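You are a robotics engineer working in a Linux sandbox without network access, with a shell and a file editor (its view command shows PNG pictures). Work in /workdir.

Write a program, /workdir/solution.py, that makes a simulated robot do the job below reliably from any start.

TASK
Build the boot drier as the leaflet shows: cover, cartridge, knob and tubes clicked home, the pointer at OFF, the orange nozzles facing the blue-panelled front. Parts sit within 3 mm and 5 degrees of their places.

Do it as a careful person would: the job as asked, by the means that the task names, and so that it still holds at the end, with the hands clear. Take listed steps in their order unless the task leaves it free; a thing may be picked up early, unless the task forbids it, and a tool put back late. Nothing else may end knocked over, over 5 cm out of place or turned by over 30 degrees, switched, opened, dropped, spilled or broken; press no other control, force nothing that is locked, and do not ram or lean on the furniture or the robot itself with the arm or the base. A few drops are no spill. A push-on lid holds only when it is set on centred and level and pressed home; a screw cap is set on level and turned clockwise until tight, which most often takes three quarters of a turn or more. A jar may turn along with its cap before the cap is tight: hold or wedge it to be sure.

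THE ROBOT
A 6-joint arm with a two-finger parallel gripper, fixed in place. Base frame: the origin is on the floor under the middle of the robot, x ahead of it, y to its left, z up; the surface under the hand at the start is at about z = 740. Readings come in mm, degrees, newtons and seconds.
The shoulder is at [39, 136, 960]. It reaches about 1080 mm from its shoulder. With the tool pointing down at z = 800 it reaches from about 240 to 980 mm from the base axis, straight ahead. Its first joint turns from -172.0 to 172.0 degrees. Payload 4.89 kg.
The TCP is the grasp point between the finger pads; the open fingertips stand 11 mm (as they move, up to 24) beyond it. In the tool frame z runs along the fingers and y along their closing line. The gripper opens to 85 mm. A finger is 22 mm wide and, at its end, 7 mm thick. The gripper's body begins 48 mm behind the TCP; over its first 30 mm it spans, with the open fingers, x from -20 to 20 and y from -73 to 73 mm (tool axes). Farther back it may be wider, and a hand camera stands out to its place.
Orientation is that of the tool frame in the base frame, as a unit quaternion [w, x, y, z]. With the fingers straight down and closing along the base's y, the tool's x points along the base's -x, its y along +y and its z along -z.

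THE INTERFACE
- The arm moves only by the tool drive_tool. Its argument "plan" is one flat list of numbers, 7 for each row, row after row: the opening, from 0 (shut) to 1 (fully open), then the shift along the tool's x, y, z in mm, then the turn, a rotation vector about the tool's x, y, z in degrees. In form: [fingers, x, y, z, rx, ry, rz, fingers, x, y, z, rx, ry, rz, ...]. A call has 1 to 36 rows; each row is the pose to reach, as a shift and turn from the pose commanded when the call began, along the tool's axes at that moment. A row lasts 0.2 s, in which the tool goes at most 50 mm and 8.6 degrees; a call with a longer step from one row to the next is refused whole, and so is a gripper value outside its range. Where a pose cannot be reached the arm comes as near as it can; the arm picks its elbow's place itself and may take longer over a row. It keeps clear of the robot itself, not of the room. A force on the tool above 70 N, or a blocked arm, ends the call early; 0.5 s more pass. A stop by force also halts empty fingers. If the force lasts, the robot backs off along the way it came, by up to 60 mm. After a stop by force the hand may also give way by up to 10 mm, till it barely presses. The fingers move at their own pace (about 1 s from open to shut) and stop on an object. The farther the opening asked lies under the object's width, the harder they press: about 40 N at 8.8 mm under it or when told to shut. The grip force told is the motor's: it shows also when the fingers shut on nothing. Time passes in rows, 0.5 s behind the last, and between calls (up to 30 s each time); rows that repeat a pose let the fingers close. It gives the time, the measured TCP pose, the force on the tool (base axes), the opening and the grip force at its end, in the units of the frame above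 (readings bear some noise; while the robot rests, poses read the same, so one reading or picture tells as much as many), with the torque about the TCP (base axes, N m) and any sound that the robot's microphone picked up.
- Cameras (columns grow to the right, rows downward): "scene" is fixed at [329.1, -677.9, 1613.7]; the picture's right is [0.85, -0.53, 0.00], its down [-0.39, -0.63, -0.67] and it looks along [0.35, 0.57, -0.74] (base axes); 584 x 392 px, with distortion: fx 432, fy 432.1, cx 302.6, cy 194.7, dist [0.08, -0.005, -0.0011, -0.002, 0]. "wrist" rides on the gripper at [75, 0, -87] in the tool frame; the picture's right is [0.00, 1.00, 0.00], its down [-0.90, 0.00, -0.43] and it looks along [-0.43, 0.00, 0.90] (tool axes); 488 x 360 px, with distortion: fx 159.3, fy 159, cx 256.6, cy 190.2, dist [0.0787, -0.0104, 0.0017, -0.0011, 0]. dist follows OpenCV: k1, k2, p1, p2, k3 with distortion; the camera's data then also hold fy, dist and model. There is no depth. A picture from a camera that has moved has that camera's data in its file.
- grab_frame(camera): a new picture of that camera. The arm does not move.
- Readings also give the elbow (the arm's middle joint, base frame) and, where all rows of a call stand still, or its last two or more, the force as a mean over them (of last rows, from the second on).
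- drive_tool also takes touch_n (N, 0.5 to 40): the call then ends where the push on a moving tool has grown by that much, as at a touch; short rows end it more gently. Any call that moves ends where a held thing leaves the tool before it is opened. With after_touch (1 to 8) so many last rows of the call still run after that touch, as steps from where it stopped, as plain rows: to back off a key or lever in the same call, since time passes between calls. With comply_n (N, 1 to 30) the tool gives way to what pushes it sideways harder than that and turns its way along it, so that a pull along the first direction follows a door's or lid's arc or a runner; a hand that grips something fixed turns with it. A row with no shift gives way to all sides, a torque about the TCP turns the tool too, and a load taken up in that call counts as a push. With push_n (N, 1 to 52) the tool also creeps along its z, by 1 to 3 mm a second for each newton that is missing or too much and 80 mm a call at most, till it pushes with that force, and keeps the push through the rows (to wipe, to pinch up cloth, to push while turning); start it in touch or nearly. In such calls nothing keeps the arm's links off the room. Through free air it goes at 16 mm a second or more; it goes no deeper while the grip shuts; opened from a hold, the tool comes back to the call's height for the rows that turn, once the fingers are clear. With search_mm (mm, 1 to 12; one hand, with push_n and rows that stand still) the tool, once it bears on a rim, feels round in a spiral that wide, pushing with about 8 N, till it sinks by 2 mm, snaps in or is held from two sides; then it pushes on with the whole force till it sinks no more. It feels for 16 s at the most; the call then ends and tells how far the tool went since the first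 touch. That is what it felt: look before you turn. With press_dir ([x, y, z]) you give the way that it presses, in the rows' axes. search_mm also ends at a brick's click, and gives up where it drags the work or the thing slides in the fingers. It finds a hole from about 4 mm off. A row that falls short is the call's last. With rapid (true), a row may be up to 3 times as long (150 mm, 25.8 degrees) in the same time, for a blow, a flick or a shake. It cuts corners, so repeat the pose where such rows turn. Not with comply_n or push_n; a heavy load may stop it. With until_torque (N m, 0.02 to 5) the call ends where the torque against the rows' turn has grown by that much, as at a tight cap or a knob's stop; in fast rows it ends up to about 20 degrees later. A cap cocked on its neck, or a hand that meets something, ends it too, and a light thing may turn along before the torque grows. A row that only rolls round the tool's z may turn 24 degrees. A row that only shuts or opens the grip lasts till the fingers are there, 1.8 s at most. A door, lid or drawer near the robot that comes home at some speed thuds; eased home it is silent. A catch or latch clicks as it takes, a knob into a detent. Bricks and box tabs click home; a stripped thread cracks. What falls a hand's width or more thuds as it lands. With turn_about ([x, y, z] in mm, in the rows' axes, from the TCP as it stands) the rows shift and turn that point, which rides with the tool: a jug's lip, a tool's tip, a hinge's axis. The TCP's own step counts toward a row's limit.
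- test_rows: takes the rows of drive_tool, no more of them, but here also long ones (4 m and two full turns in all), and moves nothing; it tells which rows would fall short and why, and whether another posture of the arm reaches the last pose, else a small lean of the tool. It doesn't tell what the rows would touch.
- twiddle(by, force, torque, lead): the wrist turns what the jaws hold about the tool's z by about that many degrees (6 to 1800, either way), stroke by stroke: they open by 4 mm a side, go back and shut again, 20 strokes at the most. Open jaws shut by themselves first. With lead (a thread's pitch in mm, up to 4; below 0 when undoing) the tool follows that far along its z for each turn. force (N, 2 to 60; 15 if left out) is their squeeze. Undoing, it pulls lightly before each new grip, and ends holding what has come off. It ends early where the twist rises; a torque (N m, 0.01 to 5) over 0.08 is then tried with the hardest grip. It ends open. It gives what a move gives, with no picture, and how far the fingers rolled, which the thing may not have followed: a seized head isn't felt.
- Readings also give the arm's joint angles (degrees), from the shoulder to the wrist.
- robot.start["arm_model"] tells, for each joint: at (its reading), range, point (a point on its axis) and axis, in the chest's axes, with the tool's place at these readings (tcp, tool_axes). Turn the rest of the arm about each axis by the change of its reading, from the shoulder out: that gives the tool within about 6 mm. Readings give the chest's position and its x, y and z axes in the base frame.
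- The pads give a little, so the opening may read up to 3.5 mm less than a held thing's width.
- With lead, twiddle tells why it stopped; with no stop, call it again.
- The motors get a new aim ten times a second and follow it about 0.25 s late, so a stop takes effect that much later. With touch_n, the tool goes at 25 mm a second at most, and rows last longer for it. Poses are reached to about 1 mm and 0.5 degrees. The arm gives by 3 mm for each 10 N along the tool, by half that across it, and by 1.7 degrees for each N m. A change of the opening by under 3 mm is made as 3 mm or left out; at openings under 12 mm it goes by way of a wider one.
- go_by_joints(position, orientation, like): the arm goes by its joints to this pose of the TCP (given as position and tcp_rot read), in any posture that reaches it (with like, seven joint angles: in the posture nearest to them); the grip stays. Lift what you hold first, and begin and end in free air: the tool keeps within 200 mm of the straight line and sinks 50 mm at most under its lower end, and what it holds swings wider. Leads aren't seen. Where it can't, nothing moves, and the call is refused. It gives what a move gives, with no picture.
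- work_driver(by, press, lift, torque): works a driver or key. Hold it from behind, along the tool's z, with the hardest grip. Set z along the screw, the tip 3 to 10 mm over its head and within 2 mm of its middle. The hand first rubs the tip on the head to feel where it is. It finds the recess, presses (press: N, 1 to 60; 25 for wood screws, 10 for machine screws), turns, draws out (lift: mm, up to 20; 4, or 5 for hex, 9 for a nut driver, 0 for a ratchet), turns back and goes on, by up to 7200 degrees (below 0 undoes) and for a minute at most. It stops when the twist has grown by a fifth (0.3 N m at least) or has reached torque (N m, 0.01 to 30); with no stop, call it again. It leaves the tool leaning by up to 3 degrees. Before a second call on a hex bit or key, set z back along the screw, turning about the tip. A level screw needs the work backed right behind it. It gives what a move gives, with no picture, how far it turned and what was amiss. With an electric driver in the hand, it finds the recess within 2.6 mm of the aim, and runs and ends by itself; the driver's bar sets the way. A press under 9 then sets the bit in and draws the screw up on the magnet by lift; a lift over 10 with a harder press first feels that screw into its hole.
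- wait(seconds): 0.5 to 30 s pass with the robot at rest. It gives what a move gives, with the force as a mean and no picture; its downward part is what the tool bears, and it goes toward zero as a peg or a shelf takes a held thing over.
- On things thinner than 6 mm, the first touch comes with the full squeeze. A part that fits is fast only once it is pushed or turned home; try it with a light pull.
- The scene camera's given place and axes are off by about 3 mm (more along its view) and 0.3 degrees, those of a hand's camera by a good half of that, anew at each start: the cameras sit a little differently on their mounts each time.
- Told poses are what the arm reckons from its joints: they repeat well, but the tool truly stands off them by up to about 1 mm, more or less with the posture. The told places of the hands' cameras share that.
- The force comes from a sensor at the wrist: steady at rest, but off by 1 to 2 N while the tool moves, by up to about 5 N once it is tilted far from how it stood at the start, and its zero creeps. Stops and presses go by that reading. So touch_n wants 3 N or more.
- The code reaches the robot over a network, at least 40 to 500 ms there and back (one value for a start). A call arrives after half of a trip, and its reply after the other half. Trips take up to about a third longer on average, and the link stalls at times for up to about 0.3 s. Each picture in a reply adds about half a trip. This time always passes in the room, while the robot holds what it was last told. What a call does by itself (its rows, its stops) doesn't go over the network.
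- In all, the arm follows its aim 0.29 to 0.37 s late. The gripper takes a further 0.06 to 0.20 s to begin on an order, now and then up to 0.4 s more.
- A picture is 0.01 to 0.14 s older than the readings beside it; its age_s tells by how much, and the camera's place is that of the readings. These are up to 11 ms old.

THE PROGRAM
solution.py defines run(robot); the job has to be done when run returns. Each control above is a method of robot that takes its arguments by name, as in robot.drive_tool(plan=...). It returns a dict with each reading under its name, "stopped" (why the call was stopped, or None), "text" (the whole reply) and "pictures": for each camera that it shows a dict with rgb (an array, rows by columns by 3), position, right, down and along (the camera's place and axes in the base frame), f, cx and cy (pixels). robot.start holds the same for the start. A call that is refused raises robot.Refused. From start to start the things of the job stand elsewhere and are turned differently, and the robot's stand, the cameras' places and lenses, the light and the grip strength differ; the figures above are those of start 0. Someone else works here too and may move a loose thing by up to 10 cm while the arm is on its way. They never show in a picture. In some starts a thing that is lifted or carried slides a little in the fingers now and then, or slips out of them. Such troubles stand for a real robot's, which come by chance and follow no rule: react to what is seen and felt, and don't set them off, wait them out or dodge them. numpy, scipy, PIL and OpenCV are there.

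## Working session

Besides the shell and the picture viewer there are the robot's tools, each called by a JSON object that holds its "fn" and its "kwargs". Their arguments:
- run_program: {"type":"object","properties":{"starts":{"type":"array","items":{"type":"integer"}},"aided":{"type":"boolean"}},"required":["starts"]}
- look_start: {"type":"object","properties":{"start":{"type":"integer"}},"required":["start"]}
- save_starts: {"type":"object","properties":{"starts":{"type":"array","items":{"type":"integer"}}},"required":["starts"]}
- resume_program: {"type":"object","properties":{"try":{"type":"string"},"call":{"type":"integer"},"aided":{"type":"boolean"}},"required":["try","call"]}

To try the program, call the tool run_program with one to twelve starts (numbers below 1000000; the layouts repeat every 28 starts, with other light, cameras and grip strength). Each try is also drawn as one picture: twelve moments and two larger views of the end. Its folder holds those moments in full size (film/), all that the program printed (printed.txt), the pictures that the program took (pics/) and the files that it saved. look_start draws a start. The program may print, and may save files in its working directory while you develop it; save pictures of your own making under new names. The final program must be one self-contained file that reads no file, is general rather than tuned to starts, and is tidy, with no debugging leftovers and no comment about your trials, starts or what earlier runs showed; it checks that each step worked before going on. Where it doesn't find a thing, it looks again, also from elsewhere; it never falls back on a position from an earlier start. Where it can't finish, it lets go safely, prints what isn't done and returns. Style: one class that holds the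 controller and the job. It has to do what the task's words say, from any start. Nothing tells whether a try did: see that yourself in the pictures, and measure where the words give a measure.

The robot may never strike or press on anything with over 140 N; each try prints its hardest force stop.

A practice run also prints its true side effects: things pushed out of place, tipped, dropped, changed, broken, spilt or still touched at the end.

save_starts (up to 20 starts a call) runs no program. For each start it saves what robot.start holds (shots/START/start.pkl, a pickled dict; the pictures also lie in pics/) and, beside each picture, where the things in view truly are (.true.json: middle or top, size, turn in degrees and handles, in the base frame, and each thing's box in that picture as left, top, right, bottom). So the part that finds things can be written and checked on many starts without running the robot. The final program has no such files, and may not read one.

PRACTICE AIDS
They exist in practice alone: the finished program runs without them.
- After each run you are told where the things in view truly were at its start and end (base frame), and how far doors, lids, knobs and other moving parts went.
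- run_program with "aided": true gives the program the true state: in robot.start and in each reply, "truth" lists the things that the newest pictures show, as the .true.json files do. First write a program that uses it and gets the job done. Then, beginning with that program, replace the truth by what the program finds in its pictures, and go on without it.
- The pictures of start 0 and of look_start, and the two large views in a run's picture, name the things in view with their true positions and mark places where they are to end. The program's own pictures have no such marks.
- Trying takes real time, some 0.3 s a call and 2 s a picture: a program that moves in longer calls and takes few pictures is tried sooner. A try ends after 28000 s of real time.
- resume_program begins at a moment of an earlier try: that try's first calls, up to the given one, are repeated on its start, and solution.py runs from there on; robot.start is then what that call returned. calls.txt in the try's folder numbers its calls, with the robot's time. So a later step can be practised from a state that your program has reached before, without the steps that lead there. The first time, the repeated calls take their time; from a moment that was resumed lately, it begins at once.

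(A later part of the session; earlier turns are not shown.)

View /workdir/tmp/m.png

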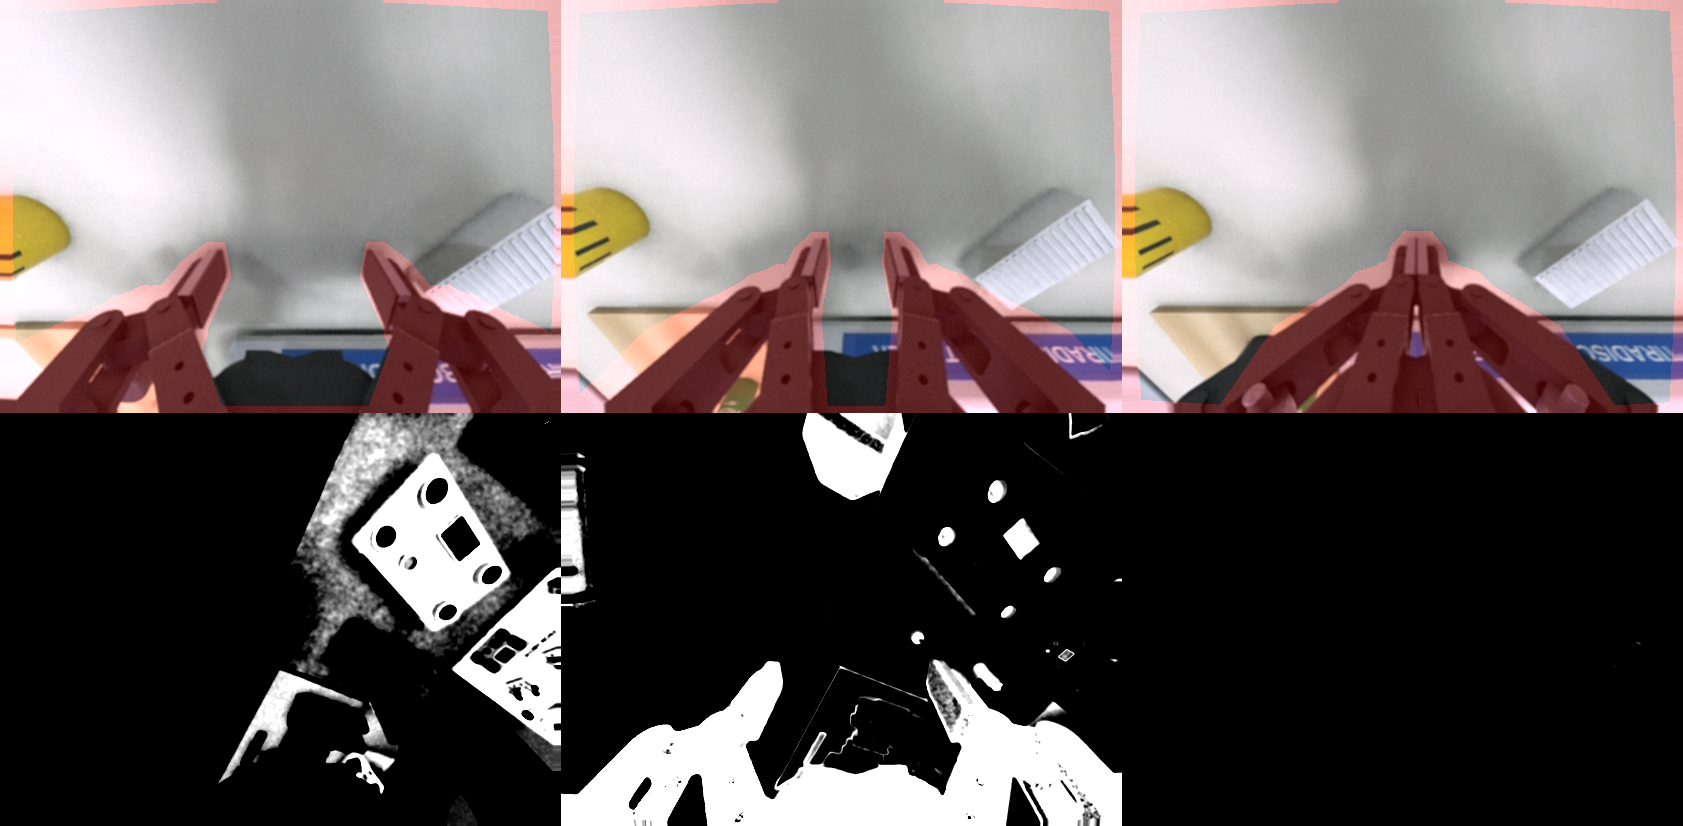

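```bash
cd /workdir; ls; cat build.sh; wc -l src/*
```

```text
base.py
build.sh
dev.py
dims.py
lib.py
mont.py
pics
runs
shots
sol.py
solution.py
src
start0
t1.py
t2.py
t3.py
t4.py
tmp
#!/bin/bash
cd /workdir && cat src/[0-9]_*.py > ${1:-solution.py}
  242 src/1_shapes.py
  310 src/2_vision.py
  552 total
```

```bash
cd /workdir; cat src/1_shapes.py
```

```text
"""Builds the boot drier: filter, cover, cartridge, knob, long tubes, nozzles, short tubes, caps.

Everything is found in the hand camera's pictures by fitting the parts' known shapes to them.
Lengths are in mm, angles in degrees, poses are 4 x 4 matrices in the robot's base frame.
"""
from types import SimpleNamespace as Record

import cv2
import numpy as np
from scipy import ndimage
from scipy.spatial import cKDTree
from scipy.spatial.transform import Rotation

X, Y, Z = np.eye(3)


# ---------------------------------------------------------------- poses and solids

def shift(*offset):
    pose = np.eye(4)
    pose[:3, 3] = np.hstack(offset)
    return pose


def turn(vector):
    pose = np.eye(4)
    pose[:3, :3] = cv2.Rodrigues(np.radians(np.asarray(vector, float)))[0]
    return pose


def inverse(pose):
    return np.linalg.inv(pose)


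def carry(pose, points):
    return np.asarray(points) @ pose[:3, :3].T + pose[:3, 3]


def rotation_of(pose):
    return Rotation.from_matrix(pose[..., :3, :3]).as_rotvec(degrees=True)


def angle_between(a, b):
    return np.degrees(np.arccos(np.clip(np.dot(a, b) / np.linalg.norm(a) / np.linalg.norm(b), -1, 1)))


def heading(vector):
    return np.degrees(np.arctan2(vector[1], vector[0]))


def wrap(angle):
    return (angle + 180) % 360 - 180


def ring(radius, z, x=0.0, y=0.0):
    a = np.arange(40) * np.pi / 20
    return np.c_[x + radius * np.cos(a), y + radius * np.sin(a), np.full(len(a), z)]


def oblong(length, width, z, x=0.0, y=0.0):
    return np.array([[x + i * length / 2, y + j * width / 2, z] for i in (-1, 1) for j in (-1, 1)])


def drum(radius, z0, z1, x=0.0, y=0.0):
    return Record(pose=shift(x, y, (z0 + z1) / 2), half=np.array([radius, (z1 - z0) / 2]))


def block(length, width, z0, z1, x=0.0, y=0.0):
    return Record(pose=shift(x, y, (z0 + z1) / 2), half=np.array([length, width, z1 - z0]) / 2)


def placed(solids, pose):
    return [Record(pose=pose @ s.pose, half=s.half) for s in solids]


def distance_to(solids, points):
    """Signed distance from each point to the nearest of the solids."""
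    points = np.asarray(points, float)
    flat = points.reshape(-1, 3)
    nearest = np.full(len(flat), 1e3)
    for solid in solids:
        q = (flat - solid.pose[:3, 3]) @ solid.pose[:3, :3]
        if len(solid.half) == 2:
            q = np.c_[np.hypot(q[:, 0], q[:, 1]), q[:, 2]]
        q = (np.abs(q) - solid.half).T
        nearest = np.minimum(nearest, np.sqrt((np.maximum(q, 0) ** 2).sum(0)) + np.minimum(q.max(0), 0))
    return nearest.reshape(points.shape[:-1])


# ---------------------------------------------------------------- the hand

OPEN = 85.0
FLANGE = 142.0


def fingertip(opening):
    """How far the fingertips stand beyond the TCP."""
    return 57.15 * np.sqrt(1 - ((opening / 2 - 5) / 57.15) ** 2) - 31.9


def hand_outline(opening):
    """Convex pieces that cover what the hand's camera sees of the hand."""
    y, z = opening / 2, fingertip(opening)
    pad = [(y, z), (y + 8, z), (y, z - 40), (y + 15, z - 40), (y + 14, z - 18)]
    follower = [(y, z - 37), (y + 15, z - 36), (y + 27, z - 42), (y + 40, z - 75), (y, z - 55)]
    link = [(y - 1, z - 46), (y + 14, z - 42), (y + 42, z - 72), (y + 42, -95), (5, -95), (5, -80)]
    pieces = [np.array([(x, side * b, c) for b, c in profile for x in (-half, half)], float)
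              for profile, half in ((pad, 11.5), (follower, 14), (link, 20)) for side in (-1, 1)]
    return pieces + [np.vstack([oblong(40, 60, -66), ring(39, -84), ring(39, -95)])]


def hand_balls(opening):
    """Balls (x, y, z, radius) that fill the hand and wrist; the finger pads come first."""
    y, z = opening / 2, fingertip(opening)
    balls = [(x, side * (y + 3.5), z - depth, 3.5)
             for depth in (3.5, 12, 22, 32) for x in (-8, 0, 8) for side in (-1, 1)]
    for side in (-1, 1):
        for x in (-7, 7):
            balls += [(x, side * (y + 7.5), z - 22, 6), (x, side * (y + 9), z - 34, 7),
                      (x, side * (y + 20), z - 49, 10), (x, side * (y + 26), z - 66, 10)]
        for x in (-12, 12):
            balls += [(x, side * (12.7 + k * (y - 5)), -81 + k * (z + 32), 8) for k in (0.3, 0.65, 1)]
        balls += [(0, side * (y / 2 + 32), -76, 21), (0, side * 24, -86, 24)]
    balls += [(0, 0, depth, 40) for depth in (-108, -135, -165, -200)]
    balls += [(0, 0, -245, 52), (0, 0, -280, 48), (-44, 0, -95, 17), (-44, 0, -120, 17),
              (55, 0, -122, 14), (82, -12, -102, 22), (82, 12, -102, 22)]
    return np.array(balls, float)


PAD_BALLS = 24


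# ---------------------------------------------------------------- the kit

def outline(pieces, colour):
    """The edge of a thing of this colour that is made of these convex pieces."""
    return Record(hulls=[np.vstack(p) for p in pieces], window=False, colour=colour, sign=0, facing=None)


def mark(hulls, sign, facing=Z):
    """The edge of a dark (sign 1) or bright (sign -1) patch, seen through all of the hulls."""
    return Record(hulls=hulls, window=True, colour=None, sign=sign, facing=facing)


def grips(centres, width, reaches, spins=(0,), flat=np.eye(4), worth=0.0):
    """Grips that close along y through the centres and come from any side round that line."""
    leans = [0, 10, 20, 30, 38, 45, 52, 60, 75, 90, 105, 120, 135, 150, 165]
    return [Record(pose=shift(centre) @ flat @ turn(Z * spin) @ turn(Y * (180 + lean))
                   @ shift(0, 0, reach - fingertip(width)),
                   width=width, cost=worth + 1.5 * i + 0.5 * (reaches[0] - reach))
            for i, centre in enumerate(centres) for reach in reaches for spin in spins
            for lean in leans + [180] + [-a for a in leans[1:]]]


def shape(name, colour, pieces, solids, holds, rests, spins, marks=(), clicks=False, press_width=0.0):
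    points = np.vstack([np.vstack(p) for p in pieces])
    low, high = points.min(0), points.max(0)
    grid = np.mgrid[[slice(a - 15, b + 15, 3) for a, b in zip(low, high)]].reshape(3, -1).T
    grid = np.random.default_rng(0).permutation(grid)
    depth = distance_to(solids, grid)
    core = grid[(depth < -3) & (depth > -9)][:70]
    usable = [g for g in holds if distance_to(solids, carry(g.pose, hand_balls(g.width)[PAD_BALLS:, :3])).min() > 4
              and distance_to(solids, carry(g.pose, hand_balls(g.width + 16)[:PAD_BALLS, :3])).min() > 6]
    return Record(name=name, colour=colour, points=points, solids=solids, height=high[2], core=core,
                  middle=(low + high) / 2, shell=grid[(depth > 7) & (depth < 14)][:110], grips=usable,
                  features=[outline(pieces, colour), *marks], rests=[turn(r) for r in rests],
                  symmetries=np.array([turn(Z * a) for a in np.arange(spins) * 360 / spins]),
                  clicks=clicks, press_width=press_width)


ROUND_RESTS = ([0, 0, 0], [0, 90, 0], [0, 180, 0])
BOX_RESTS = ([0, 0, 0], [0, 180, 0], [0, 90, 0], [90, 0, 0])
ALL_ROUND = range(0, 360, 15)


def tube_shape(name, length):
    neck = length - 18
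    return shape(name, "dark", [[ring(19, 0), ring(19, neck)], [ring(16, neck), ring(16, length)]],
                 [drum(19, 0, neck), drum(16, neck, length)],
                 grips([Z * (neck - 11), Z * (length / 2 - 10), Z * 12], 38, (11,)), ROUND_RESTS, 24,
                 [mark([ring(13.1, length)], 1)], clicks=True, press_width=22.0)


def nozzle_shape():
    stations = [(20.5, 0, 0, 0), (20.3, 0, 31, 7), (20.3, -7.2, 45, 30), (18.3, -20.4, 56.2, 58),
                (12.9, -51.7, 68.0, 74)]
    rings = [carry(shift(0, y, z) @ turn(X * a), ring(r, 0)) for r, y, z, a in stations]
    solids = []
    for (r0, y0, z0, _), (r1, y1, z1, _) in zip(stations, stations[1:]):
        pose = shift(0, y0, z0) @ turn(X * np.degrees(np.arctan2(y0 - y1, z1 - z0)))
        solids += placed([drum((r0 + r1) / 2, -4 * (z0 > 0), np.hypot(y1 - y0, z1 - z0))], pose)
    holds = (grips([Z * 32, Z * 20], 41, (10,), (90, 270))
             + grips([Z * 9], 41, (9,), (0, 180), worth=4.0))
    return shape("nozzle", "orange", list(zip(rings, rings[1:])), solids, holds,
                 ([0, 0, 0], [0, 90, 0], [0, -90, 0], [52, 0, 0]), 1)


def box_grips(length, width, height, level, reaches):
    ends = [[0, 0, level], [0, 0, height / 2]] + [[s * (length / 2 - 14), 0, height / 2] for s in (-1, 1)]
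    holds = grips(ends, width, reaches, (0, 180))
    holds += grips([[0, s * (width / 2 - 14), height / 2] for s in (-1, 1)], height, reaches[:1], (0, 180),
                   turn(X * 90), worth=4.0)
    if length < OPEN - 10:
        holds += grips(ends[:2], length, reaches, (90, 270), worth=3.0)
    return holds


FILTER = shape("filter", "white", [[oblong(72, 44, 0), oblong(72, 44, 22)]], [block(72, 44, 0, 22)],
               box_grips(72, 44, 22, 18.5, (11, 3.5)), BOX_RESTS, 2, [mark([oblong(72, 44, 22)], 0)])
COVER = shape("cover", "blue", [[oblong(86, 58, 0), oblong(86, 58, 28)]], [block(86, 58, 0, 28)],
              box_grips(86, 58, 28, 18, (10,)), BOX_RESTS, 2, clicks=True)
CARTRIDGE = shape("cartridge", "green", [[ring(14, 0), ring(14, 34)], [ring(15.8, 34), ring(15.8, 46)]],
                  [drum(14, 0, 34), drum(16, 34, 46)],
                  grips([Z * 40], 32, (16, 8)) + grips([Z * 14], 28, (10, 6), worth=5.0),
                  ([0, 0, 0], [0, 87, 0], [0, 180, 0]), 24, clicks=True)
KNOB = shape("knob", "dark", [[ring(18, 0), ring(18, 20)]], [drum(18, 0, 20)],
             grips([Z * 12], 36, (7, 2), ALL_ROUND), ROUND_RESTS, 1,
             [mark([oblong(3.6, 13, 20.3, 0, 11.2)], -1)], clicks=True)
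CAP = shape("cap", "yellow", [[ring(20.4, 0), ring(20.4, 39.6), ring(18.2, 47), ring(13.5, 53), ring(9, 55)]],
            [drum(20.5, 0, 44), drum(15, 44, 55)], grips([Z * 29, Z * 12], 41, (11,)), ROUND_RESTS, 24)
LONG_TUBE = tube_shape("long tube", 148)
SHORT_TUBE = tube_shape("short tube", 88)
NOZZLE = nozzle_shape()

# The blower unit's frame: the origin lies on the table under its middle, y points to its back.
DECK = 66.0
BOARD = 8.0
TRAY, SCENT_SOCKET, SHAFT = (0, 45), (-36, -45), (36, -45)
REAR_SOCKETS = ((-105, 52), (105, 52))
FRONT_SOCKETS = ((-112, -50), (112, -50))
UNIT_SOLIDS = ([block(300, 186, 0, DECK), block(80, 52, DECK, 80, *TRAY), drum(18.5, DECK, 80, *SCENT_SOCKET),
                drum(3, DECK, 79, *SHAFT)] + [drum(24.5, DECK, 86, *s) for s in REAR_SOCKETS + FRONT_SOCKETS])
OPENINGS = {s: mark([ring(19.1, DECK, *s), ring(19.3, 84.7, *s)], 1) for s in REAR_SOCKETS + FRONT_SOCKETS}
OPENINGS[TRAY] = mark([oblong(72.8, 44.8, DECK, *TRAY), oblong(73, 45, 78.7, *TRAY)], 1)
OPENINGS[SCENT_SOCKET] = mark([ring(14.2, 78.8, *SCENT_SOCKET)], 1)

# The leaflet's steps: the part, where it goes, the height of its foot there, and how deep it is plugged in.
STEPS = ([(FILTER, TRAY, DECK, 14), (COVER, TRAY, DECK, 22), (CARTRIDGE, SCENT_SOCKET, DECK, 14),
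          (KNOB, SHAFT, DECK, 14)]
         + [(LONG_TUBE, s, DECK, 20) for s in REAR_SOCKETS] + [(NOZZLE, s, DECK + 130, 18) for s in REAR_SOCKETS]
         + [(SHORT_TUBE, s, DECK, 20) for s in FRONT_SOCKETS] + [(CAP, s, DECK + 70, 18) for s in FRONT_SOCKETS])
```

```bash
cd /workdir; cat src/2_vision.py
```

```text
# ---------------------------------------------------------------- pictures

# Hues as (log red/green, log blue/green), with the table's top as neutral.
HUES = {"orange": (0.54, -0.83), "yellow": (0.10, -1.03), "blue": (-0.32, 0.47), "green": (-0.64, -0.43)}


def ramp(value, low, high):
    return np.clip((value - low) / (high - low), 0, 1)


def neutral_colour(pictures):
    """The colour of the table's top: the commonest bright and pale one."""
    pixels = np.vstack([p["rgb"][:len(p["rgb"]) // 2].reshape(-1, 3) for p in pictures]) + 2.0
    pale = pixels[np.ptp(pixels, axis=1) < 0.25 * pixels.max(1)]
    pale = pale[pale[:, 1] >= np.percentile(pale[:, 1], 40)]
    warmth = pale[:, 1] / pale[:, 2]
    return np.median(pale[warmth >= np.percentile(warmth, 35)], axis=0)


def make_view(picture, white, mount=np.eye(4), tool=None, opening=OPEN):
    """A picture without distortion, with its camera's pose and a mask of what the hand leaves free."""
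    u, _, vt = np.linalg.svd(np.array([picture["right"], picture["down"], picture["along"]], float).T)
    told = shift(picture["position"])
    told[:3, :3] = u @ vt
    given = np.array([[picture["f"], 0, picture["cx"]], [0, picture.get("fy", picture["f"]), picture["cy"]],
                      [0, 0, 1]], float)
    rows, columns = picture["rgb"].shape[:2]
    size = (int(columns * 1.15), int(rows * 1.15))
    lens = np.array([[1.25 * picture["f"], 0, 1.15 * picture["cx"]], [0, 1.25 * picture["f"], 1.15 * picture["cy"]],
                     [0, 0, 1]], float)
    mx, my = cv2.initUndistortRectifyMap(given, np.array(picture.get("dist", np.zeros(5)), float), None, lens,
                                         size, cv2.CV_32FC1)
    rgb = cv2.remap(picture["rgb"].astype(np.float32), mx, my, cv2.INTER_CUBIC, borderMode=cv2.BORDER_REPLICATE)
    free = ((mx > 1) & (my > 1) & (mx < columns - 2) & (my < rows - 2)).astype(np.uint8)
    view = Record(raw=np.maximum(rgb, 0) + 2, white=white, told=told, pose=told @ mount, lens=lens, maps={})
    if tool is not None:
        for piece in hand_outline(opening):
            corners = project(view, carry(tool, piece), 6.0)
            cv2.fillConvexPoly(free, cv2.convexHull(np.round(corners).astype(np.int32)), 0)
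    view.free = cv2.erode(free, np.ones((5, 5), np.uint8)).astype(np.float32)
    return view


def project(view, points, nearest=1.0):
    q = (np.asarray(points) - view.pose[:3, 3]) @ view.pose[:3, :3]
    return q[..., :2] / np.maximum(q[..., 2:], nearest) * view.lens[0, 0] + view.lens[:2, 2]


def sample(image, pixels):
    pixels = np.asarray(pixels, np.float32)
    table = pixels[None] if pixels.ndim == 2 else pixels
    values = cv2.remap(image, table[..., 0], table[..., 1], cv2.INTER_LINEAR)
    return values[0] if pixels.ndim == 2 else values


def picture_map(view, name):
    """The balanced picture ("rgb"), or how much each pixel looks like a named colour, from 0 to 1."""
    if name not in view.maps:
        if name == "rgb":
            value = view.raw / view.white
        else:
            r, g, b = cv2.split(np.log(cv2.GaussianBlur(picture_map(view, "rgb"), (0, 0), 0.8)))
            red, blue = r - g, b - g
            if name in HUES:
                hue = np.array(HUES[name]) / np.dot(HUES[name], HUES[name])
                along, across = red * hue[0] + blue * hue[1], red * hue[1] - blue * hue[0]
                least = 0.55 if name == "orange" else 0.35
                value = ramp(along, least, least + 0.2) * ramp(np.abs(across) / np.maximum(along, 0.1), 0.38, 0.22)
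            elif name == "dark":
                value = ramp(g, -0.4, -0.65) * ramp(np.hypot(red + 0.07, blue - 0.1), 0.33, 0.2)
            elif name == "wood":
                value = ramp(red - blue, 0.2, 0.35) * ramp(red, 0.05, 0.12) * ramp(blue, -0.1, -0.18)
            elif name == "pale":
                value = ramp(g, -0.65, -0.4) * ramp(np.hypot(red, blue - 0.03), 0.22, 0.12)
            else:
                tint = cv2.GaussianBlur(blue, (0, 0), 1.2)
                value = ramp(6 * np.minimum(tint, 0.05) + np.minimum(g, 0.08), 0.05, 0.2)
                value = value * ramp(np.hypot(red, blue - 0.05), 0.2, 0.12)
        view.maps[name] = value.astype(np.float32)
    return view.maps[name]


def level_to_picture(view, corner, step, z):
    """The homography from a grid on a level plane to a view's pixels."""
    grid = np.array([[step, 0, corner[0]], [0, step, corner[1]], [0, 0, z], [0, 0, 1]])
    return view.lens @ inverse(view.pose)[:3] @ grid


def votes(views, colour, corner, step, cells, z):
    """For each cell of a level grid, the share of the views that show this colour there."""
    total, count = np.zeros((2, cells, cells), np.float32)
    flags = cv2.INTER_LINEAR | cv2.WARP_INVERSE_MAP
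    index = np.arange(cells, dtype=np.float32)
    for view in views:
        h = level_to_picture(view, corner, step, z)
        ahead = h[2, 0] * index + h[2, 1] * index[:, None] + h[2, 2] > 20
        free = cv2.warpPerspective(view.free, h, (cells, cells), flags=flags) * ahead
        total += free * cv2.warpPerspective(picture_map(view, colour), h, (cells, cells), flags=flags)
        count += free
    return total / np.maximum(count, min(2, len(views)) * 0.75)


def search(views, template, poses, centre, radius, step, count):
    """Slides a template of (colour, points, weight) over the table in each pose; gives its best places."""
    margin = int(max(np.linalg.norm(points, axis=1).max() for _, points, _ in template) / step) + 2
    span = 2 * int(radius / step) + 1
    corner = np.asarray(centre[:2]) - (span // 2 + margin) * step
    planes = {}
    best, which = np.full((span, span), -9, np.float32), np.zeros((span, span), int)
    for k, pose in enumerate(poses):
        score = np.zeros((span, span), np.float32)
        for colour, points, weight in template:
            points = carry(pose, points)
            for (i, j), z in zip(np.round(points[:, :2] / step).astype(int) + margin, 6 * np.round(points[:, 2] / 6)):
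                if (colour, z) not in planes:
                    planes[colour, z] = votes(views, colour, corner, step, span + 2 * margin, z)
                score += weight / len(points) * planes[colour, z][j:j + span, i:i + span]
        which[score > best] = k
        best = np.maximum(best, score)
    found = []
    for _ in range(count):
        j, i = np.unravel_index(best.argmax(), best.shape)
        found.append((best[j, i], shift(corner + (np.array([i, j]) + margin) * step, 0) @ poses[which[j, i]]))
        cv2.circle(best, (int(i), int(j)), int(28 / step), -9, -1)
    return found


# ---------------------------------------------------------------- fitting shapes to pictures

def contour(view, feature, pose):
    """Points along a feature's edge (in its own frame) and the edge's outward normals in the picture."""
    eye = carry(inverse(pose), view.pose[:3, 3])
    nothing = np.zeros((0, 3)), np.zeros((0, 2))
    if feature.facing is not None and angle_between(eye - feature.hulls[0].mean(0), feature.facing) > 72:
        return nothing
    polygons = []
    for hull in feature.hulls:
        world = carry(pose, hull)
        if ((world - view.pose[:3, 3]) @ view.pose[:3, 2]).min() < 20:
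            return nothing
        pixels = project(view, world)
        order = cv2.convexHull(pixels.astype(np.float32), returnPoints=False)[:, 0]
        sides = np.roll(pixels[order], -1, 0) - pixels[order]
        lengths = np.linalg.norm(sides, axis=1) + 1e-9
        polygons.append((hull[order], pixels[order], sides, lengths, sides[:, ::-1] * [1, -1] / lengths[:, None]))
    points, normals = [], []
    for k, (corners, pixels, sides, lengths, outward) in enumerate(polygons):
        ends = np.r_[0, np.cumsum(lengths)]
        along = np.arange(0.5, ends[-1], max(2.5, ends[-1] / 120))
        i = np.searchsorted(ends, along, "right") - 1
        part = ((along - ends[i]) / lengths[i])[:, None]
        here = pixels[i] + part * sides[i]
        keep = np.ones(len(i), bool)
        for m, (_, others, _, _, beyond) in enumerate(polygons):
            if m != k:
                outside = (here @ beyond.T - (others * beyond).sum(1)).max(1)
                keep &= outside < -0.7 if feature.window else outside > 0.05
        points.append((corners[i] + part * (np.roll(corners, -1, 0)[i] - corners[i]))[keep])
        normals.append(outward[i][keep])
    return np.vstack(points), np.vstack(normals)


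def hidden(view, points, solids):
    """Which points lie behind the solids, seen from the view."""
    rays = view.pose[:3, 3] - points
    rays /= np.linalg.norm(rays, axis=1)[:, None]
    middle = points.mean(0) + np.arange(0, 260, 20)[:, None] * rays.mean(0)
    spread = np.linalg.norm(points - points.mean(0), axis=1).max() + 15
    near = [s for s in solids if distance_to([s], middle).min() < spread]
    return distance_to(near, points[:, None] + rays[:, None] * np.arange(8, 260, 12)[:, None]).min(1) < 0.5


def find_edges(view, feature, pose, reach, blockers):
    """Looks across a feature's expected edge, up to reach pixels each way, for the edge in the picture."""
    points, normals = contour(view, feature, pose)
    if len(points):
        pixels = project(view, carry(pose, points))
        keep = np.minimum(sample(view.free, pixels + normals), sample(view.free, pixels - normals)) > 0.99
        if keep.any():
            keep &= ~hidden(view, carry(pose, points), blockers)
        points, normals, pixels = points[keep], normals[keep], pixels[keep]
    if len(points) < 4:
        return None
    offsets = np.arange(-reach - 2.5, reach + 2.6, 0.5)
    lines = pixels[:, None] + normals[:, None] * offsets[:, None]
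    sideways = (normals[:, ::-1] * [1, -1])[:, None]
    colours = sum(sample(picture_map(view, "rgb"), lines + k * sideways) for k in (-1.2, 0, 1.2)) / 3
    slope = (colours[:, 6:-2] - colours[:, 2:-6]) / 2
    strength = slope.mean(2) * feature.sign if feature.sign else np.sqrt((slope ** 2).mean(2))
    merit = strength * np.exp(-0.5 * (offsets[4:-4] / (reach + 0.5)) ** 2) * (sample(view.free, lines)[:, 4:-4] > 0.99)
    inside = outside = np.ones(len(points))
    if feature.colour:
        like = sample(picture_map(view, feature.colour), lines)
        inside, outside = like[:, len(offsets) // 2 - 5], 1 - like[:, len(offsets) // 2 + 5]
        if feature.colour != "white":
            merit = merit * (0.1 + like[:, :-8]) * (1.25 - like[:, 8:])
    peaks = (strength[:, 1:-1] >= strength[:, :-2]) & (strength[:, 1:-1] > strength[:, 2:])
    rows, k = np.arange(len(points)), (merit[:, 1:-1] * peaks).argmax(1) + 1
    before, top, after = strength[rows, k - 1], strength[rows, k], strength[rows, k + 1]
    offset = offsets[4:-4][k] + 0.25 * np.clip((before - after) / np.minimum(before - 2 * top + after, -1e-9), -1, 1)
    weight = ramp(top, 0.008, 0.03) * peaks[rows, k - 1] * (merit[rows, k] > 0)
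    return Record(view=view, points=points, normals=normals, offset=offset, weight=weight, inside=inside,
                  outside=outside, found=pixels + normals * offset[:, None])


def fit(views, features, pose, pivot, slack, axes=np.eye(4), reaches=(6, 4, 3, 2, 1.5), blockers=(), mount=None):
    """Moves a pose until its features lie on the pictures' edges.

    slack tells how freely it may shift along and turn about the given axes. With mount, the camera's
    pose on the hand is fitted as well. The score runs from 0 (nothing fits) to 1.
    """
    about = shift(carry(pose, pivot) - axes[:3, 3]) @ axes
    local = inverse(about) @ pose
    slack = np.r_[slack, [2.0] * 3 + [0.25] * 3 if mount is not None else []]
    x = np.zeros(len(slack))

    def state(values):
        if mount is not None:
            for view in views:
                view.pose = view.told @ shift(values[6:9]) @ turn(values[9:])
        return about @ shift(values[:3]) @ turn(values[3:6]) @ local

    def misses(values):
        now = state(values)
        return np.hstack([((project(e.view, carry(now, e.points)) - e.found) * e.normals).sum(1) for e in edges])

    for reach in (*reaches, None):
        now = state(x)
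        edges = [find_edges(v, f, now, reach or 2.0, blockers) for v in views for f in features]
        edges = [e for e in edges if e]
        if not edges:
            return Record(pose=pose, score=0.0, support=0.0, count=0, mount=mount)
        weight = np.hstack([e.weight for e in edges])
        if reach is None:
            break
        miss = misses(x)
        slopes = np.array([(misses(x + d) - miss) / 0.01 for d in 0.01 * np.eye(len(x))]).T
        change = np.zeros(len(x))
        for _ in range(4):
            w = 0.3 * weight / (1 + ((miss + slopes @ change) / (0.3 * reach)) ** 2) / (0.15 + 0.2 * reach) ** 2
            change = -np.linalg.solve(slopes.T @ (slopes * w[:, None]) + np.diag(slack ** -2.0),
                                      slopes.T @ (w * miss) + x / slack ** 2)
        x = x + change
    offset, inside, outside = (np.hstack([getattr(e, name) for e in edges]) for name in ("offset", "inside", "outside"))
    support = np.mean(weight * np.exp(-0.5 * (offset / 0.8) ** 2))
    return Record(pose=now, support=support, count=len(weight),
                  score=support * np.sqrt(inside.mean() * outside.mean()) * ramp(len(weight), 5, 25),
                  mount=shift(x[6:9]) @ turn(x[9:]) if mount is not None else None)


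def resting(kind, rest, yaw, floor):
    """The pose of a part that rests on a floor with its middle over the origin."""
    pose = turn(Z * yaw) @ rest @ shift(-kind.middle)
    return shift(0, 0, floor - carry(pose, kind.points)[:, 2].min()) @ pose


def rest_yaws(kind, rest):
    upright = abs(rest[2, 2]) > 0.99
    if upright and (len(kind.symmetries) > 2 or kind is KNOB):
        return [0]
    return range(0, 180 if len(kind.symmetries) == 2 else 360, 12)


def find_parts(views, kind, rests, floor, centre, radius, blockers, count):
    """Fitted poses of things that look like this kind of part, the best first."""
    template = [(kind.colour, kind.core - kind.middle, 1.0), (kind.colour, kind.shell - kind.middle, -0.7)]
    found = []
    for rest in rests:
        poses = [resting(kind, rest, yaw, floor + BOARD / 2) @ shift(kind.middle) for yaw in rest_yaws(kind, rest)]
        for score, pose in search(views, template, poses, centre, radius, 4.0, count):
            pose = pose @ shift(-kind.middle)
            if score > 0.15 and np.median(distance_to(blockers, carry(pose, kind.core))) > 0:
                features = kind.features[:1] if kind is KNOB else kind.features
                found.append(fit(views, features, pose, kind.middle, (9, 9, 2, 1.5, 1.5, 15), blockers=blockers))
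                found[-1].votes = score
    return sorted(found, key=lambda f: -f.score)


def unit_template(mounted):
    """What the unit looks like with these (kind, pose in its frame) on it."""
    deck = np.array([(x, y, DECK) for x in (-140, -70, 0, 70, 140) for y in (-84, 0, 84) if (x, y) != (0, 84)])
    template = [("pale", deck, 1.5)]
    for kind, pose in mounted:
        if kind is not FILTER:
            template.append((kind.colour, carry(pose, kind.core[:10]), 0.4))
    taken = [tuple(pose[:2, 3]) for _, pose in mounted]
    for place in (TRAY, *REAR_SOCKETS, *FRONT_SOCKETS):
        if place not in taken:
            spots = oblong(44, 12, 72, *place) if place == TRAY else oblong(9, 9, 74, *place)
            template.append(("dark", spots, 0.4))
    return template


def unit_features(mounted):
    """The unit's open sockets and the topmost parts on it, as features in its frame."""
    topmost = {tuple(pose[:2, 3]): (kind, pose) for kind, pose in mounted}
    features = [feature for place, feature in OPENINGS.items() if place not in topmost]
    for kind, pose in topmost.values():
        if kind in (LONG_TUBE, SHORT_TUBE, COVER, CAP):
            features += [Record(**{**vars(f), "hulls": [carry(pose, h) for h in f.hulls]}) for f in kind.features]
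    return features


def find_unit(views, mounted, table, centre, radius):
    poses = [shift(0, 0, table) @ turn(Z * yaw) for yaw in range(0, 360, 5)]
    fits = [fit(views, unit_features(mounted), pose, Z * DECK, (9, 9, 0.01, 0.01, 0.01, 5), reaches=(8, 6, 4, 3, 2))
            for _, pose in search(views, unit_template(mounted), poses, centre, radius, 5.0, 3)]
    return max(fits, key=lambda f: f.score)
```

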